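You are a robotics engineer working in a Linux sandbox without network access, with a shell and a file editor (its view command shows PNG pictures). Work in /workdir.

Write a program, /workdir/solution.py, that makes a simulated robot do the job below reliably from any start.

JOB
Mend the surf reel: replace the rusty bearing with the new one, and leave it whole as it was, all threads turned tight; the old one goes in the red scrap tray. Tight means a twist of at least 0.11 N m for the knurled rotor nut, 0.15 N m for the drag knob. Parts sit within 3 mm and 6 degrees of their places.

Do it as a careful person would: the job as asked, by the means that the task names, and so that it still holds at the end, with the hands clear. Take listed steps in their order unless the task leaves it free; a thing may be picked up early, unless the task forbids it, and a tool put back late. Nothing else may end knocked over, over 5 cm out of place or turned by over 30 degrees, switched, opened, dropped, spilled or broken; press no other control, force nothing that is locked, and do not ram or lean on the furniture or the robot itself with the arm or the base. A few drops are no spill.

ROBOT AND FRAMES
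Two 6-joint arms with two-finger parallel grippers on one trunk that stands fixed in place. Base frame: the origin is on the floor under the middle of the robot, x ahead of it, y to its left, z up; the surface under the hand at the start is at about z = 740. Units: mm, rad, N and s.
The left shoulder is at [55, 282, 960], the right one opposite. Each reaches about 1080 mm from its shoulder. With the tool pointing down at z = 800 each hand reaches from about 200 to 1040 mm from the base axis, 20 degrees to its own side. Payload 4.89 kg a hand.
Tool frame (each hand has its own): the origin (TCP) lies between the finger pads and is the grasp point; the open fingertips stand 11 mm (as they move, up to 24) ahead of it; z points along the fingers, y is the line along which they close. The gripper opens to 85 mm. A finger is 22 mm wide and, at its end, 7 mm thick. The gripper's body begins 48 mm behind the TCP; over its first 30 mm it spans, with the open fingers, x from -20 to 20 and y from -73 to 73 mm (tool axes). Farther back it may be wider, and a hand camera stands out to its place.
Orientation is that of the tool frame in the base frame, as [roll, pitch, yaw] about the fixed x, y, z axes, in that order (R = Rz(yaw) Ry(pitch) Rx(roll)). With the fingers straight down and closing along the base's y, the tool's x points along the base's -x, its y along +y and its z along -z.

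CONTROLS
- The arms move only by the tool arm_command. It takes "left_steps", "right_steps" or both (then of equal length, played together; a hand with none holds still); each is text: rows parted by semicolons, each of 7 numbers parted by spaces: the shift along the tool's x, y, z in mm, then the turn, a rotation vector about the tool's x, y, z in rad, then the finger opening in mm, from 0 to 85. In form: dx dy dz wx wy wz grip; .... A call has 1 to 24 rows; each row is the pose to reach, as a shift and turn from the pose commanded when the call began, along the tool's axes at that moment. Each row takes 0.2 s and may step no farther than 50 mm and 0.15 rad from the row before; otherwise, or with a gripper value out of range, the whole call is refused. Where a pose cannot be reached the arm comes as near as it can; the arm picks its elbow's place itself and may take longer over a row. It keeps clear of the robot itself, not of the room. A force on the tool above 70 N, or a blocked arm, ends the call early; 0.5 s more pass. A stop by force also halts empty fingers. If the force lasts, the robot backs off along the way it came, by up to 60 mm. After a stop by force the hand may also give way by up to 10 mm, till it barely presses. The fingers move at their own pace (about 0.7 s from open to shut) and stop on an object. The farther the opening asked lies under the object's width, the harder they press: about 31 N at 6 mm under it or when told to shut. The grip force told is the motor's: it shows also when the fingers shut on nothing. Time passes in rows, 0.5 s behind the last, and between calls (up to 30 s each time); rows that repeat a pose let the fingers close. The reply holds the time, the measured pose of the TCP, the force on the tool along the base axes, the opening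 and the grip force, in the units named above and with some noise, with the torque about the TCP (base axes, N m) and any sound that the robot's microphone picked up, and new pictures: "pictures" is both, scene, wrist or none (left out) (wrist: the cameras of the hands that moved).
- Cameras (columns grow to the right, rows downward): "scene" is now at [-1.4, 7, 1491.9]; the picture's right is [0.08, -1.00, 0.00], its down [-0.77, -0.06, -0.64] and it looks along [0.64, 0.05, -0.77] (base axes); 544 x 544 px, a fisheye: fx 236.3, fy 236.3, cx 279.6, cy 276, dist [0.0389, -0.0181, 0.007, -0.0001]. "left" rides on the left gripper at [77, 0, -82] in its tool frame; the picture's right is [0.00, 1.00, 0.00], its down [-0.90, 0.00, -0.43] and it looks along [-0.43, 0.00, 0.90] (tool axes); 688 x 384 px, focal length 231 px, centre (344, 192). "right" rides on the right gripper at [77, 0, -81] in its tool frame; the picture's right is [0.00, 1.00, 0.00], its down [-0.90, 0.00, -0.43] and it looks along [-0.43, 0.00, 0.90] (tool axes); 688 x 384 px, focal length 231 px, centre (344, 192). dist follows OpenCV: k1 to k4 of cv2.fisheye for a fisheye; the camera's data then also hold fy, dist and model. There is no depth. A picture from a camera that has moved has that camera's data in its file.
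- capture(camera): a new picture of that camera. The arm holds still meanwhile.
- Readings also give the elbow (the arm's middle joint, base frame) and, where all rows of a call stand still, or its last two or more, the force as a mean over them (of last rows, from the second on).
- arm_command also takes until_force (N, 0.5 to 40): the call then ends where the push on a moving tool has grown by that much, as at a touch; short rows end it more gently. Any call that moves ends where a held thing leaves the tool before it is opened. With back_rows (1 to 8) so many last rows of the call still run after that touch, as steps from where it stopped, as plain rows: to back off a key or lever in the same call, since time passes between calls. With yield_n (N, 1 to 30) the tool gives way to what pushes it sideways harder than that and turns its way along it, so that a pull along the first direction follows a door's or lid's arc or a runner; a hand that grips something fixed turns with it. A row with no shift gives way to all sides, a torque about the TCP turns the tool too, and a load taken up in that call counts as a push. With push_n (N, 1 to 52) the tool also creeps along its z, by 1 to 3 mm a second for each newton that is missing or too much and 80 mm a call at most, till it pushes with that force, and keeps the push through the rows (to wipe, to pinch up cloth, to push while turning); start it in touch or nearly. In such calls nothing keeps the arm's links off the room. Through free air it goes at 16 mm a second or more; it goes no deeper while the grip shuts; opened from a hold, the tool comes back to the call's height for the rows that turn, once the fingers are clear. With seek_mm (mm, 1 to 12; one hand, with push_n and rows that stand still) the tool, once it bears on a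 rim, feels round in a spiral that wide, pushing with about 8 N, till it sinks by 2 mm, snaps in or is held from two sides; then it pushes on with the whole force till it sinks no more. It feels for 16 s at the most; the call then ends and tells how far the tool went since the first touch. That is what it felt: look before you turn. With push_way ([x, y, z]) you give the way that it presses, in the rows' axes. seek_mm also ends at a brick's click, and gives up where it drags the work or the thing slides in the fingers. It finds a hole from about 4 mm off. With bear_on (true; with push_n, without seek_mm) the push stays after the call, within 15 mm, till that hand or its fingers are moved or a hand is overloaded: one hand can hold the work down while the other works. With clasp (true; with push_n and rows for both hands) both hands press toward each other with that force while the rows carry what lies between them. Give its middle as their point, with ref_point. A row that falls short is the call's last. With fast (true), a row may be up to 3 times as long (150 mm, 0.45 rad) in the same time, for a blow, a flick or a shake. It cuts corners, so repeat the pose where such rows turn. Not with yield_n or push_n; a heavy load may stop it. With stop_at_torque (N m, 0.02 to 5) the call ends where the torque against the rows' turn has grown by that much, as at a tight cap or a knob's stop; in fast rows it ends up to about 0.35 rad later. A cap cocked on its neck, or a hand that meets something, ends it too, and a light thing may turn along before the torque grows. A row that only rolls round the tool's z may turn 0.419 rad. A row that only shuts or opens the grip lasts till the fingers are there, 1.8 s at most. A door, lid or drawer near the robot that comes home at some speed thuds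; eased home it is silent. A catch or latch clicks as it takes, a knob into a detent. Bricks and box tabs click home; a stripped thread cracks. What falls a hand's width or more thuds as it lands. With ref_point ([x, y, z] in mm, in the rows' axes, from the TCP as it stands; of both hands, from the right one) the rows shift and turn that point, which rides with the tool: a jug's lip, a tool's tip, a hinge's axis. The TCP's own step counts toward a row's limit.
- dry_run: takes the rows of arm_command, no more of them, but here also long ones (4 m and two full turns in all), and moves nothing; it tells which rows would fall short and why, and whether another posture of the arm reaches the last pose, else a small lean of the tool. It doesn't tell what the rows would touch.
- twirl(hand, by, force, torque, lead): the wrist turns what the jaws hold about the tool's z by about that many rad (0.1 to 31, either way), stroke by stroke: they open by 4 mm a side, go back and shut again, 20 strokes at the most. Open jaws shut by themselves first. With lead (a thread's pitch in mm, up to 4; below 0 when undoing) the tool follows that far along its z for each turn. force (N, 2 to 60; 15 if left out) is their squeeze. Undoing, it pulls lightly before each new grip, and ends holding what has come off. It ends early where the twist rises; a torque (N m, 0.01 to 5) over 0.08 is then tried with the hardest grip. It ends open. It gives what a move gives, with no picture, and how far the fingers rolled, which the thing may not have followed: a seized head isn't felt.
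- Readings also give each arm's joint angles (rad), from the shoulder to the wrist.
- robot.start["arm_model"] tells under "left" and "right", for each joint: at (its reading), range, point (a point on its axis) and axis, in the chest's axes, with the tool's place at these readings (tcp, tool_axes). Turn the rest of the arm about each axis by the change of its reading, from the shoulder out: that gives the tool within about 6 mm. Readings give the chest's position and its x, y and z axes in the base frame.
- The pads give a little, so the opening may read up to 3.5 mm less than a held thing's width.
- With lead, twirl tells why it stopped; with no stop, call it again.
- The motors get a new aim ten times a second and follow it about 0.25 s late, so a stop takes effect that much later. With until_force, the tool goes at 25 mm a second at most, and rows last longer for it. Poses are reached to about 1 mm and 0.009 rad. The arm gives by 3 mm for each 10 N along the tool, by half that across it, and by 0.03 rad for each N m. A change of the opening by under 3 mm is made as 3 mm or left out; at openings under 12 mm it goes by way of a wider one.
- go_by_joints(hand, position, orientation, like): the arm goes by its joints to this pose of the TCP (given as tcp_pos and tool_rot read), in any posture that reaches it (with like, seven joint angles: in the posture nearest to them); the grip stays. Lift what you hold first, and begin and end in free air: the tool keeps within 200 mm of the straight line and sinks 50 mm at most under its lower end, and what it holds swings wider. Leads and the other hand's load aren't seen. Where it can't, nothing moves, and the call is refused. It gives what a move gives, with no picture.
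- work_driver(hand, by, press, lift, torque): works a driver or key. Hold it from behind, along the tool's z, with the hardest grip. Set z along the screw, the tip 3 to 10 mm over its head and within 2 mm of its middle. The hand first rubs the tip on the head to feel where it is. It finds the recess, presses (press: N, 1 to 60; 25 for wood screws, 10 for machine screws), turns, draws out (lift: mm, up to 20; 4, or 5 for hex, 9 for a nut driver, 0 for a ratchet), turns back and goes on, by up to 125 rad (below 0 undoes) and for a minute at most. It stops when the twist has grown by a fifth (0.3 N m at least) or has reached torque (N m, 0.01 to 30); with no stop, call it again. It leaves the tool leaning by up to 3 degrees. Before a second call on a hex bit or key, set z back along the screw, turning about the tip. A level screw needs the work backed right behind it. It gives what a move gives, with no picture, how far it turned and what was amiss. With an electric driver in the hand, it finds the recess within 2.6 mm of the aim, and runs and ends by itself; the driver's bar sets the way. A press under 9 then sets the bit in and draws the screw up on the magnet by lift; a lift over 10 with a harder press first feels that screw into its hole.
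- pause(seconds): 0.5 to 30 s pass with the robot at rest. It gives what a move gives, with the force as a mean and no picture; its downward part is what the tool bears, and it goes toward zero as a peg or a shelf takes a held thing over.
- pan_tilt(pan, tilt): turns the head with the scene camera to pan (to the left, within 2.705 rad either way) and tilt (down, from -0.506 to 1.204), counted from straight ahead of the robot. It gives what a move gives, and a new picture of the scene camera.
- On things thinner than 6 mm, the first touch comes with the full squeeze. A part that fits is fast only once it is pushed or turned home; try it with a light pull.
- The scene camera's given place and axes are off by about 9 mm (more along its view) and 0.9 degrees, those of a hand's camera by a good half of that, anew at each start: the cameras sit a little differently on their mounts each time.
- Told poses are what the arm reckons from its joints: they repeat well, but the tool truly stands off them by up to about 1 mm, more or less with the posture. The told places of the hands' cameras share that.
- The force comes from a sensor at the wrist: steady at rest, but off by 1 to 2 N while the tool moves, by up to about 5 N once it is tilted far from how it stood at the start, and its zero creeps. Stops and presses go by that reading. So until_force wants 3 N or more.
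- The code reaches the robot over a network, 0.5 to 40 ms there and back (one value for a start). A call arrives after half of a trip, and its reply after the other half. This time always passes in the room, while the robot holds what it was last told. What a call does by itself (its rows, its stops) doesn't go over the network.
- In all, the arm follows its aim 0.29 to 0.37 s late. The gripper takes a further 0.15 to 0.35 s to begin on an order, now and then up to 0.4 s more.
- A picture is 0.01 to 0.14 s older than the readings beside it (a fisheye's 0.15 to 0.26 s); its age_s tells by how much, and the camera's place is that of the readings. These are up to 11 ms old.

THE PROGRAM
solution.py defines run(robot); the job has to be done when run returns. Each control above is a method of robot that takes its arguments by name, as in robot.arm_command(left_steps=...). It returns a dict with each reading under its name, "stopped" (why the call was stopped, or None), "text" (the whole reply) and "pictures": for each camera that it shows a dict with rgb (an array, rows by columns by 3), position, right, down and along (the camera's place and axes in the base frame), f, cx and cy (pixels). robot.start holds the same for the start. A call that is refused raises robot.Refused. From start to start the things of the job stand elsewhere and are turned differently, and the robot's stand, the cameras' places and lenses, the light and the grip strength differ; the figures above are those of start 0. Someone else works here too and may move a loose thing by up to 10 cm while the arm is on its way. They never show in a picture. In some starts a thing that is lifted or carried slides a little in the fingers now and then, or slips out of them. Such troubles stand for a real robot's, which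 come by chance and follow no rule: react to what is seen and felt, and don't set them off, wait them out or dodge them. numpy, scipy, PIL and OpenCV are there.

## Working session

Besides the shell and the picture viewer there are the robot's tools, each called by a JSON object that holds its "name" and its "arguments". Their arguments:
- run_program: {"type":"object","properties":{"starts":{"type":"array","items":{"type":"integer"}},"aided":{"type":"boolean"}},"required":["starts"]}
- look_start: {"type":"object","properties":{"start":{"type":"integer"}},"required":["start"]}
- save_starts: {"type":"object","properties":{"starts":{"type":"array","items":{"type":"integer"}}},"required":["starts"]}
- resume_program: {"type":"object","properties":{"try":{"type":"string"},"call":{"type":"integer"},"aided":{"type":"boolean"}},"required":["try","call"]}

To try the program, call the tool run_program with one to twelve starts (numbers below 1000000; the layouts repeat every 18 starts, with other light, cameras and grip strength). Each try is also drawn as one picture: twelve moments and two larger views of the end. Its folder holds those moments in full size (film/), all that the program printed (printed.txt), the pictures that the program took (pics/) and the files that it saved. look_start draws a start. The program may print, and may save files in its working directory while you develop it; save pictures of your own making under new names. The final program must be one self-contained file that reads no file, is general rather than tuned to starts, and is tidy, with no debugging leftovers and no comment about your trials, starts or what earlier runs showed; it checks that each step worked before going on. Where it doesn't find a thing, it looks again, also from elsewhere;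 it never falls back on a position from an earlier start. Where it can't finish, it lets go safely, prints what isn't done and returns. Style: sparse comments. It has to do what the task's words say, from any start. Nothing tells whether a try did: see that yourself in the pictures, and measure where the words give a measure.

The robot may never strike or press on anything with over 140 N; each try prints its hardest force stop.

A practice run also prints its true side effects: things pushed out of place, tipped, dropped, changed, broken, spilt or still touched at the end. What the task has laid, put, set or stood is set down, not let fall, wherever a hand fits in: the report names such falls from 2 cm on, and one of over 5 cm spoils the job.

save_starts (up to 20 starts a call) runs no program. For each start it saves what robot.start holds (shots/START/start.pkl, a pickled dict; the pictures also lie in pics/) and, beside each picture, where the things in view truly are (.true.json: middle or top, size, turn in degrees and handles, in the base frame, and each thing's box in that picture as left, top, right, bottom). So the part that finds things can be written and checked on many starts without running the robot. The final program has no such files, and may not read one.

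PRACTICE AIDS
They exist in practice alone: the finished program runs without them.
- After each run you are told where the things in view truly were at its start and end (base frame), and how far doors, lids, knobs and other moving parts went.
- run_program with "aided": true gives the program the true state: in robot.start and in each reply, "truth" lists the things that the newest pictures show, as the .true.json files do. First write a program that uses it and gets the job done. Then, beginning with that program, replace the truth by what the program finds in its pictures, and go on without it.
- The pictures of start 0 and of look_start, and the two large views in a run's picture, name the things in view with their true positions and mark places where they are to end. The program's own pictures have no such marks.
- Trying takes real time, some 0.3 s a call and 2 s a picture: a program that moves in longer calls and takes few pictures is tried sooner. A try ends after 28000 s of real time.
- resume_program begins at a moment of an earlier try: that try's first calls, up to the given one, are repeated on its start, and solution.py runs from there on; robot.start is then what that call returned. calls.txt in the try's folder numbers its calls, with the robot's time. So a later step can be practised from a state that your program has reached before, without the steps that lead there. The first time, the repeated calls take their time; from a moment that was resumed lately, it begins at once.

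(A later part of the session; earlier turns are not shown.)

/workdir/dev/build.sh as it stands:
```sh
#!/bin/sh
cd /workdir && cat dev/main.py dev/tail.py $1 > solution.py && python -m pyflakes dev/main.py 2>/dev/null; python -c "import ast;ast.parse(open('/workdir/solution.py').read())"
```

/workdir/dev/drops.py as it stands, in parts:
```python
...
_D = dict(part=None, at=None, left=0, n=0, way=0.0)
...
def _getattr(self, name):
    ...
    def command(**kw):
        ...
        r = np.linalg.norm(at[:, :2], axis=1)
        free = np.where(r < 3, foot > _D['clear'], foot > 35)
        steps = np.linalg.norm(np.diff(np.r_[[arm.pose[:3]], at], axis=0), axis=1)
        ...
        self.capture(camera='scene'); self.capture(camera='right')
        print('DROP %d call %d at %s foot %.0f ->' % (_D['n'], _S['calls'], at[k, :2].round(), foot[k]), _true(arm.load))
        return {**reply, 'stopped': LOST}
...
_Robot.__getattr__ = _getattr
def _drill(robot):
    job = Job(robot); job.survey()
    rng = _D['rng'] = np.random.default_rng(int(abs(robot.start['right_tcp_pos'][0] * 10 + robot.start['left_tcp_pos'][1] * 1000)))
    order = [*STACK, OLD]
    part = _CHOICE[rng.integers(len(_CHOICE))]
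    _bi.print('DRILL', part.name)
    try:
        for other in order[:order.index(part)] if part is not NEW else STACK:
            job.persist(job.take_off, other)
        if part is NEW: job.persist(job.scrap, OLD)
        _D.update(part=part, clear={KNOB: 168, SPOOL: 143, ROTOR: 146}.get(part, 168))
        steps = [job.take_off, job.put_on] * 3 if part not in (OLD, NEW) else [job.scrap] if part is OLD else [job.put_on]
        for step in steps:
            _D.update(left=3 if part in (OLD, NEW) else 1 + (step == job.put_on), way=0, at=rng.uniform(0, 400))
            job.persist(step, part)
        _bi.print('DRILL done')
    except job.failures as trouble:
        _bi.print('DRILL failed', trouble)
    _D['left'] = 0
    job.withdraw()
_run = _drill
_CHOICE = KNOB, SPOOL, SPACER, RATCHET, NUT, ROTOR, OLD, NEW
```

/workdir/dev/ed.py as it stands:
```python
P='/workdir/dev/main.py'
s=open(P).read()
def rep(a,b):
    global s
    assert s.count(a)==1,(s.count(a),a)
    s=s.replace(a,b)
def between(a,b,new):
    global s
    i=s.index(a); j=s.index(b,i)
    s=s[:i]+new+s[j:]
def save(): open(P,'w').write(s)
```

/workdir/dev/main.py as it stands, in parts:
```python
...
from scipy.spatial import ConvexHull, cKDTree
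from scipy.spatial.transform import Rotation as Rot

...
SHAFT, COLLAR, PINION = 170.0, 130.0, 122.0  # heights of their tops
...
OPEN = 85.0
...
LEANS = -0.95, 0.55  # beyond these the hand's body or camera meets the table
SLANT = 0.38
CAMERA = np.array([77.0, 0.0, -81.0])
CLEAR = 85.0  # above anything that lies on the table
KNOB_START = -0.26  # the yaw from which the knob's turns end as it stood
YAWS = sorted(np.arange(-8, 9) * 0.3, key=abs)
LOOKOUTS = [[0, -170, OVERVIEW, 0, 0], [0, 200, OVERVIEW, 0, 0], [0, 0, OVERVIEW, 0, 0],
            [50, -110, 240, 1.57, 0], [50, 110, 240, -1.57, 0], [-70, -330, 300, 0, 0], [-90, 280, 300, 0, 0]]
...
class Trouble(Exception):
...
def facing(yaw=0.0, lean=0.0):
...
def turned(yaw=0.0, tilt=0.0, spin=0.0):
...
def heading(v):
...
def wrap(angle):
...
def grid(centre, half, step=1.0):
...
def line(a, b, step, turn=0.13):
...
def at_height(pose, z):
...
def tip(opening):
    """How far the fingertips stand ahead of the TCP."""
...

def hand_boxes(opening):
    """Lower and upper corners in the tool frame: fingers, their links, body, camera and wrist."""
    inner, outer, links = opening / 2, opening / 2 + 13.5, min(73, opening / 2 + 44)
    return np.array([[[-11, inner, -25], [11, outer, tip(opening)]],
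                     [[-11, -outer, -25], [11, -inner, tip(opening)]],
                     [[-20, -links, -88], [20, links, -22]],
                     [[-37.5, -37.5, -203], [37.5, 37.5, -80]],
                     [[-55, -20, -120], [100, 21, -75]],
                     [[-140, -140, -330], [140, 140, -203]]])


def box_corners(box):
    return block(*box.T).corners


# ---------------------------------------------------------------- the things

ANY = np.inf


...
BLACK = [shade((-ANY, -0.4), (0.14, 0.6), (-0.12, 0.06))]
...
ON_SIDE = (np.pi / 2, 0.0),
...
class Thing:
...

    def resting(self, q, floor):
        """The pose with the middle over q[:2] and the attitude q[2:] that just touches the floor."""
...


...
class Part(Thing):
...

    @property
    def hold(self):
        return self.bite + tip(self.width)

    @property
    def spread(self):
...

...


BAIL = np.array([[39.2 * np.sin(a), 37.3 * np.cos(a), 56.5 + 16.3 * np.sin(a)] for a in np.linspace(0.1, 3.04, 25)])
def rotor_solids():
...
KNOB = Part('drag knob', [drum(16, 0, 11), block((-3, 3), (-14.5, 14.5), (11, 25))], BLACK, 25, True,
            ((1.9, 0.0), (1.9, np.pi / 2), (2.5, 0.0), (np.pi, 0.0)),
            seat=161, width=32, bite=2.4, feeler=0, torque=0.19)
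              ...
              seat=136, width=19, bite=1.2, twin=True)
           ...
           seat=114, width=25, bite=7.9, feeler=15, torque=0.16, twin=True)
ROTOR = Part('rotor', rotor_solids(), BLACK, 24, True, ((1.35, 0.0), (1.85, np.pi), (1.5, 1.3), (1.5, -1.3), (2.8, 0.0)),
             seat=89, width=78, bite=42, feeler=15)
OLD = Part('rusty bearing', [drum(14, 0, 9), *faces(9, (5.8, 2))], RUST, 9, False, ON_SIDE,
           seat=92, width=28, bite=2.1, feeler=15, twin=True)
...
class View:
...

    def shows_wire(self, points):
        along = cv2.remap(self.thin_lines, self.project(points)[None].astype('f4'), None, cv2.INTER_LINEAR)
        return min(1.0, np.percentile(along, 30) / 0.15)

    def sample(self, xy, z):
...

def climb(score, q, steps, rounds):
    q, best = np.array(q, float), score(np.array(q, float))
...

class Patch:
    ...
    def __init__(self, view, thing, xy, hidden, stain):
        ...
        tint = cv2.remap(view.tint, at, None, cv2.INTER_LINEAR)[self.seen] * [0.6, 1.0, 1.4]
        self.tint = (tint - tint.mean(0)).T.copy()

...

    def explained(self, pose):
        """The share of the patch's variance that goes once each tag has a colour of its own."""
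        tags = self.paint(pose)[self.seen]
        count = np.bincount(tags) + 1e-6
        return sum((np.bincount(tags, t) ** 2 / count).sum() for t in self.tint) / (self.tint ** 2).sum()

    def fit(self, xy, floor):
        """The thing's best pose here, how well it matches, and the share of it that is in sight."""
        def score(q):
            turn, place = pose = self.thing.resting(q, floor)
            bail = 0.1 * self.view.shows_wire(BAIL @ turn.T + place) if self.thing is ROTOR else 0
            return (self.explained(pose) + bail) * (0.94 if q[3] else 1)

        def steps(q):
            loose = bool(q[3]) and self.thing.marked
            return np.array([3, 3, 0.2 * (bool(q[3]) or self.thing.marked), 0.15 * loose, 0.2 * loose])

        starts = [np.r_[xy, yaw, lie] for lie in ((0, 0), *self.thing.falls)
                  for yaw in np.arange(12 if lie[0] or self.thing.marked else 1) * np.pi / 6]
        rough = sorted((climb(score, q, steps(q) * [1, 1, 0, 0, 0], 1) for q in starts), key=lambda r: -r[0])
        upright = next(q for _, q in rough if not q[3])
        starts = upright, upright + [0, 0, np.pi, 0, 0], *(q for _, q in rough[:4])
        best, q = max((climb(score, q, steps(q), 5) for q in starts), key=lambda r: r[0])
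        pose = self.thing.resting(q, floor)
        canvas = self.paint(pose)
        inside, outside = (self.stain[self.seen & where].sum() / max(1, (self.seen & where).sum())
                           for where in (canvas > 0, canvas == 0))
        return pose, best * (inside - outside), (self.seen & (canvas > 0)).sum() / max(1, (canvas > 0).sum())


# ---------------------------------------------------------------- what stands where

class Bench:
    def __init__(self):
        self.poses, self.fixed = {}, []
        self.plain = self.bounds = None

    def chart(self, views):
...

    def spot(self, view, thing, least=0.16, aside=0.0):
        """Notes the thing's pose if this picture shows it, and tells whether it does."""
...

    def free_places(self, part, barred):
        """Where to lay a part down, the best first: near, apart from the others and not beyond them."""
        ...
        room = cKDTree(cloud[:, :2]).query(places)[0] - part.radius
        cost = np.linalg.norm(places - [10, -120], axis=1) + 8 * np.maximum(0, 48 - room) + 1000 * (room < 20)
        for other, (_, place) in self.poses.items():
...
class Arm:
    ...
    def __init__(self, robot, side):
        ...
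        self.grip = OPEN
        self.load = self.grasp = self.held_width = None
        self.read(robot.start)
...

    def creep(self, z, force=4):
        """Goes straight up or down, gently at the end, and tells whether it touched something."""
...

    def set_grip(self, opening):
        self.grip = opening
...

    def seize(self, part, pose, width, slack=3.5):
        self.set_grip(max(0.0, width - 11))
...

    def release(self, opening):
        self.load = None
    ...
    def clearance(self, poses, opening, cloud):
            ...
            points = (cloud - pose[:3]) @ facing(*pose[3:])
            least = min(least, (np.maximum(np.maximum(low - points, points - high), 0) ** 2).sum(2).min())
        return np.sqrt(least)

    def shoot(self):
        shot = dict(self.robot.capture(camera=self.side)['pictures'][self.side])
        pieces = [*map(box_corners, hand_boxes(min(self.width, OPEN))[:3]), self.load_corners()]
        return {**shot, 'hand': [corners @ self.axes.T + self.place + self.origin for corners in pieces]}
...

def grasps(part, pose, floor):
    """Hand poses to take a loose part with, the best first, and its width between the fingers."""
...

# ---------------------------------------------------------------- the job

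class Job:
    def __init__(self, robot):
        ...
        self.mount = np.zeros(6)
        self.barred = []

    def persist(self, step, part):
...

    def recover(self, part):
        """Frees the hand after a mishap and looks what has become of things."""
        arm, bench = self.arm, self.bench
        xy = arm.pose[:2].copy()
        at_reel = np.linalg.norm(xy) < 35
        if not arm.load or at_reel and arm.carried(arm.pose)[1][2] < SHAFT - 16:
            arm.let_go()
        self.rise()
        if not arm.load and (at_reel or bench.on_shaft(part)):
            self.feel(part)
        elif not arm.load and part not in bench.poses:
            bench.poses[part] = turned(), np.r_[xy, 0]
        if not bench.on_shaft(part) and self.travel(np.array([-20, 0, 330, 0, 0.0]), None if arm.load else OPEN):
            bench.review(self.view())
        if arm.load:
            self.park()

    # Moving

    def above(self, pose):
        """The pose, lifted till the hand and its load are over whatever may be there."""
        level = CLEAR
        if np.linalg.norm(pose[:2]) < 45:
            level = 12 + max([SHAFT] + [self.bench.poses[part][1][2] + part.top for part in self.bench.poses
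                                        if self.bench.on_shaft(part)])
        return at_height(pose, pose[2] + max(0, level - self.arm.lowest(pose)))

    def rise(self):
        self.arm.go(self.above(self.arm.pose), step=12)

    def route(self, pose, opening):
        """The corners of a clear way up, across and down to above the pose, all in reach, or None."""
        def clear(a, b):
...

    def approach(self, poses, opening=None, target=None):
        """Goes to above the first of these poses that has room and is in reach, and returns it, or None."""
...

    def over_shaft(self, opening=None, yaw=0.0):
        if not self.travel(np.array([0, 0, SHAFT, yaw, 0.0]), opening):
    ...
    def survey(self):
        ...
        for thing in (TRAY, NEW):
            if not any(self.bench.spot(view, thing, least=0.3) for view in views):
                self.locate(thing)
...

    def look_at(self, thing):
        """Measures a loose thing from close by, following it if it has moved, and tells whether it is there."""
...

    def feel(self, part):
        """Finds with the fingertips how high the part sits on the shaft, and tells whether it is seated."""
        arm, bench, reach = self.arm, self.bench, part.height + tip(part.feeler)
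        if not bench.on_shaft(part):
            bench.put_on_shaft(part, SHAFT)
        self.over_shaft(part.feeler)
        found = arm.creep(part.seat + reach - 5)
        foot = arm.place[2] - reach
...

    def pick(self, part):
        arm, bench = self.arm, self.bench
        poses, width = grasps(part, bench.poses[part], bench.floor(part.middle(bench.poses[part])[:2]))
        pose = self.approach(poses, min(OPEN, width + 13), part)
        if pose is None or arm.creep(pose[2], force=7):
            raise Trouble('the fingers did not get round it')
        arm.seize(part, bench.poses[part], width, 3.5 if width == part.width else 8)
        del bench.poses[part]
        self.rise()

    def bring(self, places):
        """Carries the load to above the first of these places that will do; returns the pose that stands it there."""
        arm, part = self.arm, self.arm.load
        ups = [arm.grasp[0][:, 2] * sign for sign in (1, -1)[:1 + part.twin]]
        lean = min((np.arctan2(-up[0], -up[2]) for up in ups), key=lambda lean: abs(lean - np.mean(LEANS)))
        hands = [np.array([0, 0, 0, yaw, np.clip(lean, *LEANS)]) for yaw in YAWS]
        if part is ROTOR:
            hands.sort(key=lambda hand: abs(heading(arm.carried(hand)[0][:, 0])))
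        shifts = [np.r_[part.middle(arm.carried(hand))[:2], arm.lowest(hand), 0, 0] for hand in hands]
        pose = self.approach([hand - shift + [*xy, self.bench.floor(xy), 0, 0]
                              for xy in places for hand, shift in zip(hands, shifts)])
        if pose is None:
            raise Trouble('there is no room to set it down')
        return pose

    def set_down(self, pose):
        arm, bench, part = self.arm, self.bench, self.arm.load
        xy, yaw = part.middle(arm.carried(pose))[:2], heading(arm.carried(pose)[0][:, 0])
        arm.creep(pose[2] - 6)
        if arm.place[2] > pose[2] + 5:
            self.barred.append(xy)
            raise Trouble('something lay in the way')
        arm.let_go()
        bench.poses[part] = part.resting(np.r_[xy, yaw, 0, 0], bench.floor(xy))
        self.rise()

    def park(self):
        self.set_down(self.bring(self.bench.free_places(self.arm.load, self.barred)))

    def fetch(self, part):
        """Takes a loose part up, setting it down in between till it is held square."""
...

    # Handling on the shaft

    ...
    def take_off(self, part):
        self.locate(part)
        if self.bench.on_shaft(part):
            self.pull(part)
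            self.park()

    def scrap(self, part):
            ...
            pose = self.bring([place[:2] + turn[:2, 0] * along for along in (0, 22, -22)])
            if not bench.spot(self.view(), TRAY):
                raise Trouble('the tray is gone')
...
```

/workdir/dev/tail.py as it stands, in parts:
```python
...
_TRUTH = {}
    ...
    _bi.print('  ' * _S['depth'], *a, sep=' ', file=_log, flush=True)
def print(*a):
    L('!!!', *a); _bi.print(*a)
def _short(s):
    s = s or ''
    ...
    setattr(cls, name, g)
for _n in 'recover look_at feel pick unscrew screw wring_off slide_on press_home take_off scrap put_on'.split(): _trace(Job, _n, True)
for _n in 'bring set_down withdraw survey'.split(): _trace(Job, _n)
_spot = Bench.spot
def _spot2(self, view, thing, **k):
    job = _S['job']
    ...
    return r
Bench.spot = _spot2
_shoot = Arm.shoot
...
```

```bash
cd /workdir && python - <<'E'
import sys; sys.path.insert(0,'dev')
import ed
from ed import rep, between

# ---- shapes
between("def hand_boxes(opening):","def box_corners(box):",'''def hand_boxes(opening):
    """Lower and upper corners in the tool frame: fingertips, fingers, links and palm, then camera and wrist."""
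    inner, links, end = opening / 2, min(73, opening / 2 + 44), tip(opening)
    side = np.array([[[-11, inner, end - 12], [11, inner + 7.5, end]],
                     [[-11, inner, -25], [11, inner + 13.5, end - 12]],
                     [[-20, 10, -48], [20, links, -22]]])
    return np.array([*side, *np.sort(side * [1, -1, 1], axis=1), [[-20, -links, -88], [20, links, -48]],
                     [[-55, -20, -120], [100, 21, -75]], [[-37.5, -37.5, -203], [37.5, 37.5, -80]],
                     [[-55, -55, -300], [55, 55, -190]]])


def wrist_joints(pose):
    """The middles of the two housings that stand out from the wrist, toward the robot and to its right."""
    along, normal = facing(*pose[3:])[:, 2], np.array([-0.3, 0.954, 0.0])
    back = np.cross(normal, along)
    return pose[:3] - 242 * along + 100 * back / np.linalg.norm(back) - np.outer([0, 127], normal)


''')
rep("""            ((1.9, 0.0), (1.9, np.pi / 2), (2.5, 0.0), (np.pi, 0.0)),""","""            (*ON_SIDE, (np.pi / 2, np.pi / 2), (2.32, 0.0), (np.pi, 0.0)),""")
rep("""ROTOR = Part('rotor', rotor_solids(), BLACK, 24, True, ((1.35, 0.0), (1.85, np.pi), (1.5, 1.3), (1.5, -1.3), (2.8, 0.0)),
""","""ROTOR = Part('rotor', rotor_solids(), BLACK, 24, True,
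             ((1.38, 0.0), (2.03, np.pi), (1.57, np.pi), (1.57, 1.57), (1.57, -1.57), (2.87, np.pi)),
""")
rep('''    def resting(self, q, floor):''','''    def heights(self, pose):
        return self.corners @ pose[0][2] + pose[1][2]

    def resting(self, q, floor):''')

# ---- pictures
rep('''    def shows_wire(self, points):
        along = cv2.remap(self.thin_lines, self.project(points)[None].astype('f4'), None, cv2.INTER_LINEAR)
        return min(1.0, np.percentile(along, 30) / 0.15)
''','''    def pick(self, image, points):
        return cv2.remap(image, self.project(points).astype('f4'), None, cv2.INTER_LINEAR)

    def shows_wire(self, points):
        return min(1.0, np.percentile(self.pick(self.thin_lines, points[None]), 30) / 0.15)
''')
between("    def explained(self, pose):","# ---------------------------------------------------------------- what stands where",'''    def explained(self, pose):
        """The share of the patch's variance that goes once each tag has a colour of its own."""
        tags = self.paint(pose)[self.seen]
        count = np.bincount(tags) + 1e-6
        bail = 0.1 * self.view.shows_wire(BAIL @ pose[0].T + pose[1]) if self.thing is ROTOR else 0
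        return bail + sum((np.bincount(tags, t) ** 2 / count).sum() for t in self.tint) / (self.tint ** 2).sum()

    def agreement(self, pose):
        """By how much the stain is denser within the outline than round it, and the share of it that is in sight."""
        within = self.paint(pose) > 0
        inside, outside = (self.stain[self.seen & where].sum() / max(1, (self.seen & where).sum())
                           for where in (within, ~within))
        return inside - outside, (self.seen & within).sum() / max(1, within.sum())


def fit_pose(thing, patches, xy, floor):
    """The thing's best pose on the floor near xy, how well it matches, and the share of it that is in sight."""
    def score(q):
        pose = thing.resting(q, floor)
        return np.mean([patch.explained(pose) for patch in patches]) * (0.94 if q[3] else 1)

    def steps(q):
        loose = bool(q[3]) and thing.marked
        return np.array([3, 3, 0.2 * (bool(q[3]) or thing.marked), 0.05 * loose, 0.15 * loose])

    starts = [np.r_[xy, yaw, lie] for lie in ((0, 0), *thing.falls)
              for yaw in np.arange(12 if lie[0] or thing.marked else 1) * np.pi / 6]
    rough = sorted((climb(score, q, steps(q) * [1, 1, 0, 0, 0], 1) for q in starts), key=lambda r: -r[0])
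    upright = next(q for _, q in rough if not q[3])
    starts = upright, upright + [0, 0, np.pi, 0, 0], *(q for _, q in rough[:4])
    best, q = max((climb(score, q, steps(q), 5) for q in starts), key=lambda r: r[0])
    pose = thing.resting(q, floor)
    contrast, share = np.mean([patch.agreement(pose) for patch in patches], axis=0)
    return pose, best * contrast, share


''')
rep("""        self.tint = (tint - tint.mean(0)).T.copy()""","""        self.tint = (tint - tint.sum(0) / max(1, len(tint))).T.copy()""")

# ---- bench
rep("if not any(self.bench.spot(view, thing, least=0.3) for view in views):","if not any(self.bench.spot([view], thing, least=0.3) for view in views):")
between("    def spot(self, view, thing, least=0.16, aside=0.0):","    def free_places(",'''    def spot(self, views, thing, least=0.16, aside=0.0):
        """Notes the thing's pose if these pictures show it on the table, and tells whether they do."""
        hidden = [self.hidden(view, thing, aside) for view in views]
        stains = [self.stain(view, thing, mask) for view, mask in zip(views, hidden)]
        fits = []
        for xy in blobs(views[0], thing, stains[0])[:4]:
            patches = [Patch(view, thing, xy, *masks) for view, *masks in zip(views, hidden, stains)]
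            if patches := [patch for patch in patches if patch.seen.mean() > 0.15]:
                fits.append(fit_pose(thing, patches, xy, 0 if thing is TRAY else self.floor(xy)))
        self.fits = fits
        fits = [(match * share, pose) for pose, match, share in fits if match * share > least and share > 0.5]
        if fits:
            self.poses[thing] = max(fits, key=lambda fit: fit[0])[1]
        return bool(fits)

    def spot_on_reel(self, views, part):
        """The middle of the space on top of the reel that has the part's colours in all the pictures, or None."""
        deck = KNOB.seat if part is KNOB else ROTOR.seat + ROTOR.height
        xy = grid([0, 0], [55, 55], 2).reshape(-1, 2)
        points = np.array([np.c_[xy, np.full(len(xy), z)] for z in np.arange(deck + 1, 205, 2)])
        stains = [self.stain(view, part, np.zeros(view.tint.shape[:2], bool)).astype('f4') for view in views]
        points = points[np.all([view.pick(stain, points) > 0.5 for view, stain in zip(views, stains)], axis=0)]
        if len(points) * 8 < 0.5 * part.radius ** 2 * part.height:
            return None
        return np.median(points, axis=0)

    def review(self, view):
        for thing in list(self.poses):
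            if not self.on_shaft(thing):
                self.spot([view], thing, least=0.35)

''')
rep('''def climb(score, q, steps, rounds):''','''def blobs(view, thing, stain):
    """Where on the table there are stains of about the thing's size, the likeliest first."""
    closed = cv2.morphologyEx(stain.astype('u1'), cv2.MORPH_CLOSE, np.ones((5, 5), 'u1'))
    _, _, stats, centres = cv2.connectedComponentsWithStats(closed)
    found = []
    for pixel, area in zip(centres[1:], stats[1:, cv2.CC_STAT_AREA]):
        xy = view.on_plane(pixel, thing.height / 2)
        size = area / cv2.contourArea(cv2.convexHull(view.project(thing.corners + [*xy, 0]).astype('f4')))
        if 0.08 < size < 3 and area > 8:
            found.append((abs(np.log(size / 0.8)), xy))
    return [xy for _, xy in sorted(found, key=lambda blob: blob[0])]


def climb(score, q, steps, rounds):''')
rep("cost = np.linalg.norm(places - [10, -120], axis=1)","cost = np.linalg.norm(places - [35, -125], axis=1)")

# ---- arm
rep("self.load = self.grasp = self.held_width = None","self.load = self.grasp = self.held_width = self.doubt = None")
between("    def creep(self, z, force=4):","    def set_grip(",'''    def creep_to(self, goal, force=4):
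        """Moves slowly, the more so at the end, and tells whether it touched something."""
        way = goal - self.pose
        near = goal - way * 12 / max(12, np.linalg.norm(way[:3]))
        stop = self.play(line(self.pose, near, 4.5) + line(near, goal, 2) + [goal], until_force=force)
        if stop and np.linalg.norm(way[:2]) > 3:
            self.sync()
        return bool(stop) or abs(self.place[2] - goal[2]) > 2.5

    def creep(self, z, force=4):
        return self.creep_to(at_height(self.pose, z), force)

''')
between("    def seize(self, part, pose, width, slack=3.5):","    def release(",'''    def seize(self, part, pose, width, doubt=EXACT):
        self.set_grip(max(0.0, width - doubt - 7.5))
        if abs(self.width - width) > doubt or self.width < self.grip + 3:
            raise Trouble('the fingers did not close on it')
        self.load, self.held_width, self.doubt = part, self.width, doubt
        self.grasp = self.aim.T @ pose[0], (pose[1] - self.pose[:3]) @ self.aim

''')
rep("CLEAR = 85.0  # above anything that lies on the table\n","CLEAR = 85.0  # above anything that lies on the table\nEXACT, ROUGH, VAGUE = 3.5, 8.0, 14.0  # how far an upright, a fallen and a perched part may be from where it is taken for\n")
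rep('''            least = min(least, (np.maximum(np.maximum(low - points, points - high), 0) ** 2).sum(2).min())
        return np.sqrt(least)
''','''            hand = np.sqrt((np.maximum(np.maximum(low - points, points - high), 0) ** 2).sum(2).min())
            least = min(least, hand, cdist(wrist_joints(pose), cloud).min() - 85)
        return least
''')
rep("from scipy.spatial.transform import","from scipy.spatial.distance import cdist\nfrom scipy.spatial.transform import")
rep("hand_boxes(min(self.width, OPEN))[:3]","hand_boxes(min(self.width, OPEN))[:-3]")
rep('''
    @property
    def shut(self):
        return self.width - 11
''','')

# ---- grasps
between("def grasps(part, pose, floor):","# ---------------------------------------------------------------- the job",'''def fallen_grasp(part, pose, yaw, lean):
    axes, middle = facing(yaw, lean), part.middle(pose)
    points = (np.concatenate([solid.skin for solid in part.solids]) @ pose[0].T + pose[1] - middle) @ axes
    span = points[(np.abs(points[:, 0]) < 11) & (points[:, 2] < 6), 1]
    point, width = middle + axes[:, 1] * (span.max() + span.min()) / 2, np.ptp(span)
    return hand_at(point, wrap(yaw), lean, width, part.heights(pose).min(), 0, 5), width


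def grasps(part, pose, yaws):
    """Ways to take a loose part, the best first, as hand pose and width between the fingers."""
    turn, foot = pose
    if turn[2, 2] > 0.95:
        own = heading(turn[:, 0])
        return [(upright_grasp(part, foot, yaw, lean), part.width) for lean in (0, SLANT, -SLANT, -2 * SLANT)
                for yaw in ([own, wrap(own + np.pi)] if part is ROTOR else yaws)]
    if turn[2, 2] < -0.98:
        ways = yaws
    else:
        ways = (heading(turn[:, 2]) + np.array([0, np.pi]))[:1 + part.twin]
    # Leaning the other way then stands the part up. The last holds, by its ends, only serve to move it.
    holds = [(np.pi, 0.4), (np.pi, 0.2), (0, -0.8), (np.pi, 0), (0, -0.5), (0, 0), (np.pi, -0.5), (0, 0.4),
             *((side * np.pi / 2, lean) for lean in (0, -0.4, 0.4) for side in (1, -1))]
    found = [fallen_grasp(part, pose, way + turn, lean) for turn, lean in holds for way in ways]
    return [(hand, width) for hand, width in found if width < OPEN - 5]


''')

# ---- job
rep("        self.barred = []\n","        self.barred, self.fallen, self.perched = [], set(), None\n")
between("    def recover(self, part):","    def rise(self):",'''    def recover(self, part):
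        """Frees the hand after a mishap and looks what has become of things."""
        arm, bench = self.arm, self.bench
        self.fallen.add(part)
        if not arm.load or np.linalg.norm(arm.pose[:2]) < 35 and CLEAR < arm.carried(arm.pose)[1][2] < SHAFT - 16:
            arm.let_go()
        self.rise()
        if not arm.load and (part not in bench.poses or self.on_reel(part)):
            self.search_reel(part)
        if not self.on_reel(part) and self.travel(np.array([-20, 0, 330, 0, 0.0]), None if arm.load else OPEN):
            bench.review(self.view())
        if arm.load:
            self.park()

    def on_reel(self, part):
        return part is self.perched or self.bench.on_shaft(part)

    # Moving

    def above(self, pose):
        """The pose, drawn back till the hand and its load are over whatever may be there."""
        lowest, way, level = self.arm.lowest(pose), facing(*pose[3:])[:, 2], CLEAR
        tops = [thing.heights(at).max() for thing, at in self.bench.poses.items() if self.on_reel(thing)]
        if np.linalg.norm(pose[:2]) < 45 and lowest > CLEAR - 15:
            way, level = np.array([0, 0, 1]), 12 + max([SHAFT, *tops])
        elif self.arm.load and abs(pose[4]) < 0.1:
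            # A load is kept low, over just what could have been pushed under it.
            level = 12 + max([12, *(thing.heights(at).max() for thing, at in self.bench.poses.items()
                                    if not self.on_reel(thing) and np.linalg.norm(at[1][:2] - pose[:2]) < 170)])
        return pose + [*way / way[2] * max(0, level - lowest), 0, 0]

''')
between("    def approach(self, poses, opening=None, target=None):","    def over_shaft(",'''    def approach(self, options, cloud):
        """Goes to above the first pose that has room and is in reach; returns its option (pose, opening, ...) or None."""
        cramped = []
        for option in options:
            pose, opening = option[:2]
            entry = self.above(pose)
            way = line(entry, pose, 12) + [entry + [0, 0, up, 0, 0] for up in range(0, 100, 12)]
            room = self.arm.clearance(way, opening or min(OPEN, self.arm.width + 13), cloud)
            if room <= 7:
                cramped.append((room, option))
            elif self.travel(pose, opening):
                return option
        for room, option in sorted(cramped, key=lambda entry: -entry[0]):
            if room > 1 and self.travel(*option[:2]):
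                return option
        return None

''')
between("    def look_at(self, thing):","    def feel(self, part):",'''    def close_ups(self, thing, middle, count):
        """Pictures of a spot from near by, each from another side; fewer if there is no room for the hand."""
        def sight(pose):
            return pose[:3] + facing(*pose[3:]) @ CAMERA - middle

        def cost(pose):
            ray = sight(pose)
            along = np.clip(over @ ray / (ray @ ray), 0, 1)
            blocked = max(0, 22 - np.linalg.norm(over - along[:, None] * ray, axis=1).min())
            alike = sum(max(0, ray @ other / np.linalg.norm(ray) / np.linalg.norm(other) - 0.7) for other in rays)
            return round(blocked / 5 + 15 * alike)

        cloud, views, rays = self.bench.cloud(thing), [], []
        over = cloud[cloud[:, 2] > middle[2] + thing.height / 2 + 3] - middle
        poses = [np.r_[middle - facing(yaw, lean)[:, 2] * (away + thing.top / 2), yaw, lean]
                 for away, lean in ((100, 0), (150, 0), (120, 0.45), (170, 0.45), (220, 0)) for yaw in YAWS]
        while len(views) < count and (found := self.approach([(pose, OPEN) for pose in sorted(poses, key=cost)], cloud)):
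            views.append(self.view())
            rays.append(sight(found[0]))
        return views

    def look_at(self, thing):
        """Measures a loose thing from close by, following it if it has moved, and tells whether it is there."""
        bench = self.bench
        for _ in range(4):
            middle, wary = thing.middle(bench.poses[thing]), thing in self.fallen
            views = self.close_ups(thing, middle, 3 if wary else 1)
            if not views or not bench.spot(views, thing, aside=0 if bench.on_table(middle[:2], 40) else 350):
                return False
            if not wary and bench.poses[thing][0][2, 2] < 0.95:
                self.fallen.add(thing)
            elif np.linalg.norm(thing.middle(bench.poses[thing]) - middle) < 15:
                return True
        return False

    def locate(self, thing):
        bench = self.bench
        if self.on_reel(thing) or thing in bench.poses and self.look_at(thing):
            return
        for aside, pose in product((0, 350), np.array(LOOKOUTS)):
            bench.poses.pop(thing, None)
            if self.travel(pose, OPEN):
                view = self.view()
                bench.review(view)
                if bench.spot([view], thing, aside=aside) and self.look_at(thing):
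                    return
        bench.poses.pop(thing, None)
        raise Trouble(f'the {thing.name} is nowhere in sight')

    def search_reel(self, part):
        """Looks whether the part lies askew on top of the reel, and else feels for it on the shaft."""
        bench, middle, self.perched = self.bench, None, None
        bench.put_on_shaft(part, SHAFT)
        if part.seat > ROTOR.seat + ROTOR.height:
            views = self.close_ups(part, np.array([0, 0, part.seat + part.height]), 3)
            middle = bench.spot_on_reel(views, part) if len(views) == 3 else None
        if middle is None or np.linalg.norm(middle[:2]) < max(5, 0.3 * part.radius):
            self.feel(part)
        else:
            self.perched, bench.poses[part] = part, (turned(), middle - [0, 0, part.height / 2])

''')
between("    def pick(self, part):","    # Handling on the shaft",'''    def pick(self, part):
        arm, bench, pose = self.arm, self.bench, self.bench.poses[part]
        yaws, doubt = YAWS, EXACT if pose[0][2, 2] > 0.95 else ROUGH
        if part is self.perched:
            yaws, doubt = sorted(YAWS, key=lambda yaw: abs(np.sin(yaw - heading(pose[1])))), VAGUE
        options = [(hand, min(OPEN, width + spare), width)
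                   for spare in (13, 8) for hand, width in grasps(part, pose, yaws)]
        cloud = bench.cloud(part)
        found = self.approach(options, cloud[cloud[:, 2] > part.heights(pose).min() + 4.5])
        if not found or arm.creep_to(found[0], force=7) and arm.place[2] > found[0][2] + doubt - 1.5:
            raise Trouble('the fingers did not get round it')
        arm.seize(part, pose, found[2], doubt)
        self.perched = None
        del bench.poses[part]
        self.rise()

    def bring(self, places):
        """Carries the load to above the first of these places that will do; returns the pose that stands it there."""
        arm, part = self.arm, self.arm.load
        ups = [arm.grasp[0][:, 2] * sign for sign in (1, -1)[:1 + part.twin]]
        lean = min((np.arctan2(-up[0], -up[2]) for up in ups), key=lambda lean: abs(lean - np.mean(LEANS)))
        lean = np.clip(lean, *LEANS) if abs(ups[0][1]) < 0.7 else 0
        hands = [np.array([0, 0, 0, yaw, lean]) for yaw in YAWS]
        if part is ROTOR:
            hands.sort(key=lambda hand: abs(heading(arm.carried(hand)[0][:, 0])))
        # What cannot be stood up at once is laid with its top toward the robot, where the hand has room.
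        if abs(arm.carried(hands[0])[0][2, 2]) < 0.6:
            hands.sort(key=lambda hand: round(arm.carried(hand)[0][0, 2], 1))
        shifts = [np.r_[part.middle(arm.carried(hand))[:2], arm.lowest(hand), 0, 0] for hand in hands]
        found = self.approach([(hand - shift + [*xy, self.bench.floor(xy), 0, 0], None)
                               for xy in places for hand, shift in zip(hands, shifts)], self.bench.cloud())
        if not found:
            raise Trouble('there is no room to set it down')
        return found[0]

    def set_down(self, pose):
        arm, bench, part = self.arm, self.bench, self.arm.load
        xy, yaw = part.middle(arm.carried(pose))[:2], heading(arm.carried(pose)[0][:, 0])
        way = facing(*pose[3:])[:, 2]
        arm.creep_to(pose - [*way / way[2] * (arm.doubt + 3), 0, 0])
        if arm.place[2] > pose[2] + arm.doubt + 1.5:
            self.barred.append(xy)
            arm.doubt += 6
            raise Trouble('something lay in the way')
        arm.let_go()
        bench.poses[part] = part.resting(np.r_[xy, yaw, 0, 0], bench.floor(xy))
        self.rise()

    def park(self):
        self.set_down(self.bring(self.bench.free_places(self.arm.load, self.barred)))

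    def fetch(self, part):
        """Takes a loose part up, setting it down in between till it is held square."""
        for _ in range(5):
            self.pick(part)
            square = np.diag(facing() @ self.arm.grasp[0]) > 0.99
            if self.arm.doubt == EXACT and square[2] and (square[0] or part is not ROTOR):
                return
            self.park()
            self.locate(part)
        raise Trouble('it does not stand upright')

''')
rep('''        if self.bench.on_shaft(part):
            self.pull(part)
            self.park()
''','''        if self.on_reel(part):
            (self.pick if part is self.perched else self.pull)(part)
            self.park()
''')
rep("if not bench.spot(self.view(), TRAY):","if not bench.spot([self.view()], TRAY):")
ed.save()

s=open('dev/tail.py').read()
a=s.index("def _spot2"); b=s.index("Bench.spot = _spot2")
s=s[:a]+'''def _keep(self, views, thing, k):
    job = _S['job']
    _S['spots'].append(([v.index for v in views], thing.name, job.arm.origin.copy(), job.mount.copy(), {t.name: p for t, p in self.poses.items()}, [v.hand for v in views], k, _TRUTH.get(_NAMES[thing])))
    _pk.dump((_S['spots'], [s.corners for s in self.fixed], self.plain, self.bounds), open('spots.pkl', 'wb'))
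def _spot2(self, views, thing, **k):
    _keep(self, views, thing, k)
    r = _spot(self, views, thing, **k)
    L('spot', len(_S['spots']) - 1, 'pic', [v.index for v in views], thing.name, r, *['(%s yaw %.0f tilt %.0f m%.2f s%.2f)' % (thing.middle(p)[:2], np.degrees(heading(p[0][:, 0 if p[0][2, 2] > .95 else 2])), np.degrees(np.arccos(np.clip(p[0][2, 2], -1, 1))), m, sh) for p, m, sh in self.fits if m > 0.05], _true(thing))
    return r
_onreel = Bench.spot_on_reel
def _onreel2(self, views, thing):
    _keep(self, views, thing, 'reel')
    r = _onreel(self, views, thing)
    L('spot', len(_S['spots']) - 1, 'reel pic', [v.index for v in views], thing.name, r, _true(thing))
    return r
Bench.spot_on_reel = _onreel2
'''+s[b:]
s=s.replace("'recover look_at feel","'recover search_reel look_at feel")
open('dev/tail.py','w').write(s)
E
sh dev/build.sh; sed -n '/def route/,/def travel/p' dev/main.py
```

```text
    def route(self, pose, opening):
        """The corners of a clear way up, across and down to above the pose, all in reach, or None."""
        def clear(a, b):
            upright = np.abs((b - a) * [1, 1, 0, 100, 100]).max() < 10
            return upright or all(arm.clearance(line(a, b, 15, 0.2), width, cloud) > 10 for width in widths)

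        arm, cloud, goal = self.arm, self.bench.cloud(), self.above(pose)
        widths = [arm.width] if opening is None else [arm.width, opening]
        for shares in ((0, 1), (0, 0.5), (0.5, 1)):
            for z in np.arange(max(arm.pose[2], goal[2]), OVERVIEW + 60, 20):
                corners = [*(at_height(arm.pose + (goal - arm.pose) * share, z) for share in shares), goal]
                if all(map(clear, [arm.pose, *corners], corners)):
                    if arm.reaches([*corners, pose]):
                        return corners
                    break
        return None

    def travel(self, pose, opening=None):
```

```bash
cd /workdir && python - <<'E'
import sys; sys.path.insert(0,'dev')
import ed
from ed import rep, between
rep("if np.linalg.norm(pose[:2]) < 45 and lowest > CLEAR - 15:","if np.linalg.norm(pose[:2]) < 60 and lowest > CLEAR - 15:")
rep('''        if not bench.on_shaft(part):
            bench.put_on_shaft(part, SHAFT)
        self.over_shaft(part.feeler)
''','''        self.over_shaft(part.feeler)
''')
ed.save()
s=open('dev/drops.py').read()
s=s.replace("np.where(r < 3, foot","np.where(r < 8, foot").replace("foot > 35)","foot > 25)")
s=s.replace("        print('DROP %d call","        L('!!! DROP %d call")
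s=s.replace("    except job.failures as trouble:\n        _bi.print('DRILL failed', trouble)","    except job.failures as trouble:\n        _bi.print('DRILL failed', trouble, 'after drops:', _D['n'])").replace("_bi.print('DRILL done')","_bi.print('DRILL done, drops:', _D['n'])")
s+="def print(*a):\n    L('!!!', *a)\n"
open('dev/drops.py','w').write(s)
open('dev/perch.py','w').write('''
def _drill(robot):
    job = Job(robot); job.survey(); arm = job.arm
    rng = np.random.default_rng(int(abs(robot.start['right_tcp_pos'][0] * 10 + robot.start['left_tcp_pos'][1] * 1000)) + 1)
    try:
        for part in STACK[:5]:
            job.persist(job.take_off, part)
            for _ in range(3 if part in (KNOB, SPOOL) else 1):
                def place(part):
                    job.locate(part)
                    job.fetch(part); job.over_shaft()
                    if part in (KNOB, SPOOL):
                        a, r = rng.uniform(-np.pi, np.pi), rng.uniform(3, 14)
                        arm.go(arm.pose + [r * np.cos(a), r * np.sin(a), 0, 0, 0])
                        if part is SPOOL: arm.creep(150 + part.hold)
                    else:
                        arm.go(arm.pose + [-23.5 if part is not SPACER else -23, rng.uniform(-4, 4), 0, 0, 0]); arm.creep(110 + part.hold)
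                    arm.let_go(); robot.pause(seconds=1.5); robot.capture(camera='scene'); robot.capture(camera='right')
                    L('!!! PLACED', part.name, _true(part))
                job.persist(place, part)
                first = [True]
                def again(part):
                    if first and first.pop(): raise Trouble('placed')
                    job.take_off(part)
                job.persist(again, part)
        _bi.print('DRILL done')
    except job.failures as trouble:
        _bi.print('DRILL failed', trouble)
    job.withdraw()
_run = _drill
def print(*a):
    L('!!!', *a)
''')
E
sh dev/build.sh dev/perch.py
```

```text
(no output)
```

{"name": "run_program", "arguments": {"starts": [0,3,4,7,10,14], "aided": true}}

```text
start 0: the program ran to its end; ended at 850 s after 562 calls; force stops 0; side effects: none; picture: runs/033_start0/film.png
truly, at the start (base frame, mm): new bearing middle [533.0, 24.0, 744.0], turned 53.0 degrees; rotor middle [600.0, -100.0, 866.0], turned -90.0 degrees; reel spool middle [592.0, -100.0, 879.0], turned -90.0 degrees; drag knob middle [592.0, -100.0, 913.0], turned -90.0 degrees; red scrap tray top [622.0, 140.0, 744.0], turned -90.0 degrees; scrap tray middle [622.0, 140.0, 752.0], turned -90.0 degrees; leaflet middle [800.0, 24.0, 883.0], turned -87.0 degrees
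truly, at the end (base frame, mm): new bearing middle [533.0, 24.0, 744.0], turned 53.0 degrees; rotor middle [601.0, -100.0, 866.0], turned -89.0 degrees; reel spool middle [599.0, -100.0, 904.0], turned 36.0 degrees; drag knob middle [629.0, -217.0, 752.0], turned 104.0 degrees; red scrap tray top [622.0, 140.0, 744.0], turned -90.0 degrees; leaflet middle [800.0, 24.0, 883.0], turned -87.0 degrees; scrap tray middle [622.0, 140.0, 752.0], turned -90.0 degrees
DRILL failed gave up on the spool

start 3: the program ran to its end; ended at 1374 s after 843 calls; force stops 0; side effects: none; picture: runs/033_start3/film.png
truly, at the start (base frame, mm): new bearing middle [698.0, 196.0, 744.0], turned -127.0 degrees; rotor middle [700.0, -100.0, 866.0], turned -90.0 degrees; reel spool middle [692.0, -100.0, 879.0], turned -90.0 degrees; drag knob middle [692.0, -100.0, 913.0], turned -90.0 degrees; red scrap tray top [687.0, 86.0, 744.0], turned 150.0 degrees; locking peg middle [505.0, 508.0, 750.0], turned 0.0 degrees; locking peg middle [605.0, 508.0, 750.0], turned 0.0 degrees; scrap tray middle [687.0, 86.0, 752.0], turned 150.0 degrees; wing nut middle [420.0, 508.0, 750.0], turned 0.0 degrees
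truly, at the end (base frame, mm): new bearing middle [698.0, 196.0, 744.0], turned -127.0 degrees; rotor middle [698.0, -105.0, 866.0], turned -129.0 degrees; spool spacer middle [677.0, -279.0, 743.0], turned -23.0 degrees; reel spool middle [837.0, -294.0, 768.0], turned 2.0 degrees; drag knob middle [719.0, -219.0, 752.0], turned 63.0 degrees; red scrap tray top [687.0, 86.0, 744.0], turned 150.0 degrees; leaflet middle [916.0, 5.0, 883.0], turned -90.0 degrees; scrap tray middle [687.0, 86.0, 752.0], turned 150.0 degrees
DRILL failed gave up on the click ratchet

start 4: the program ran to its end; ended at 1061 s after 679 calls; force stops 0; side effects: sr knob on the floor; picture: runs/033_start4/film.png
truly, at the start (base frame, mm): new bearing middle [648.0, -294.0, 744.0], turned -57.0 degrees; rotor middle [650.0, -200.0, 866.0], turned -90.0 degrees; reel spool middle [642.0, -200.0, 879.0], turned -90.0 degrees; drag knob middle [642.0, -200.0, 913.0], turned -90.0 degrees; red scrap tray top [670.0, -44.0, 744.0], turned -31.0 degrees
truly, at the end (base frame, mm): new bearing middle [648.0, -294.0, 744.0], turned -57.0 degrees; rotor middle [650.0, -200.0, 866.0], turned -90.0 degrees; reel spool middle [642.0, -200.0, 879.0], turned -89.0 degrees; drag knob middle [-72.0, -479.0, 16.0], turned 59.0 degrees; red scrap tray top [670.0, -44.0, 744.0], turned -31.0 degrees; scrap tray middle [670.0, -44.0, 752.0], turned -31.0 degrees; leaflet middle [865.0, -113.0, 883.0], turned -92.0 degrees; locking peg middle [555.0, 408.0, 750.0], turned 0.0 degrees; locking peg middle [455.0, 408.0, 750.0], turned 0.0 degrees
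DRILL failed gave up on the drag knob

start 7: the program ran to its end; ended at 1354 s after 881 calls; force stops 0; side effects: none; picture: runs/033_start7/film.png
truly, at the start (base frame, mm): new bearing middle [519.0, 97.0, 744.0], turned 99.0 degrees; rotor middle [600.0, -100.0, 866.0], turned -90.0 degrees; reel spool middle [592.0, -100.0, 879.0], turned -90.0 degrees; drag knob middle [592.0, -100.0, 913.0], turned -90.0 degrees; red scrap tray top [640.0, 41.0, 744.0], turned 93.0 degrees
truly, at the end (base frame, mm): new bearing middle [519.0, 97.0, 744.0], turned 99.0 degrees; rotor middle [600.0, -100.0, 866.0], turned -93.0 degrees; click ratchet middle [592.0, -100.0, 873.0], turned -31.0 degrees; spool spacer middle [571.0, -88.0, 857.0], turned -62.0 degrees; reel spool middle [524.0, -269.0, 762.0], turned -57.0 degrees; knurled rotor nut middle [592.0, -100.0, 862.0], turned -89.0 degrees; drag knob middle [628.0, -219.0, 756.0], turned -71.0 degrees; red scrap tray top [640.0, 41.0, 744.0], turned 93.0 degrees; leaflet middle [818.0, 5.0, 883.0], turned -89.0 degrees; scrap tray middle [640.0, 41.0, 752.0], turned 93.0 degrees
DRILL failed gave up on the spacer

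start 10: the program ran to its end; ended at 1046 s after 667 calls; force stops 0; side effects: sr knob on the floor; picture: runs/033_start10/film.png
truly, at the start (base frame, mm): new bearing middle [495.0, -51.0, 744.0], turned 170.0 degrees; rotor middle [600.0, -100.0, 866.0], turned -90.0 degrees; reel spool middle [592.0, -100.0, 879.0], turned -90.0 degrees; drag knob middle [592.0, -100.0, 913.0], turned -90.0 degrees; red scrap tray top [594.0, 75.0, 744.0], turned -146.0 degrees; scrap tray middle [594.0, 75.0, 752.0], turned -146.0 degrees
truly, at the end (base frame, mm): new bearing middle [495.0, -51.0, 744.0], turned 170.0 degrees; rotor middle [600.0, -100.0, 866.0], turned -90.0 degrees; reel spool middle [592.0, -100.0, 879.0], turned -89.0 degrees; drag knob middle [39.0, 407.0, 12.0], turned -35.0 degrees; red scrap tray top [594.0, 75.0, 744.0], turned -146.0 degrees; scrap tray middle [594.0, 75.0, 752.0], turned -146.0 degrees; leaflet middle [808.0, -44.0, 883.0], turned -91.0 degrees; locking peg middle [505.0, 508.0, 750.0], turned 0.0 degrees; locking peg middle [405.0, 508.0, 750.0], turned 0.0 degrees
DRILL failed gave up on the drag knob

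start 14: the program ran to its end; ended at 1758 s after 1107 calls; force stops 0; side effects: none; picture: runs/033_start14/film.png
truly, at the start (base frame, mm): new bearing middle [693.0, -109.0, 744.0], turned 87.0 degrees; rotor middle [650.0, -200.0, 866.0], turned -90.0 degrees; reel spool middle [642.0, -200.0, 879.0], turned -90.0 degrees; drag knob middle [642.0, -200.0, 913.0], turned -90.0 degrees; red scrap tray top [650.0, -7.0, 744.0], turned -36.0 degrees; scrap tray middle [650.0, -7.0, 752.0], turned -36.0 degrees
truly, at the end (base frame, mm): new bearing middle [693.0, -109.0, 744.0], turned 87.0 degrees; rotor middle [650.0, -199.0, 866.0], turned -84.0 degrees; click ratchet middle [562.0, -114.0, 743.0], turned -104.0 degrees; spool spacer middle [733.0, -350.0, 743.0], turned -32.0 degrees; reel spool middle [496.0, -395.0, 762.0], turned -80.0 degrees; knurled rotor nut middle [642.0, -200.0, 862.0], turned -90.0 degrees; drag knob middle [664.0, -323.0, 752.0], turned 149.0 degrees; red scrap tray top [650.0, -7.0, 744.0], turned -36.0 degrees; leaflet middle [865.0, -104.0, 883.0], turned -92.0 degrees; scrap tray middle [650.0, -7.0, 752.0], turned -36.0 degrees
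DRILL failed gave up on the click ratchet
```

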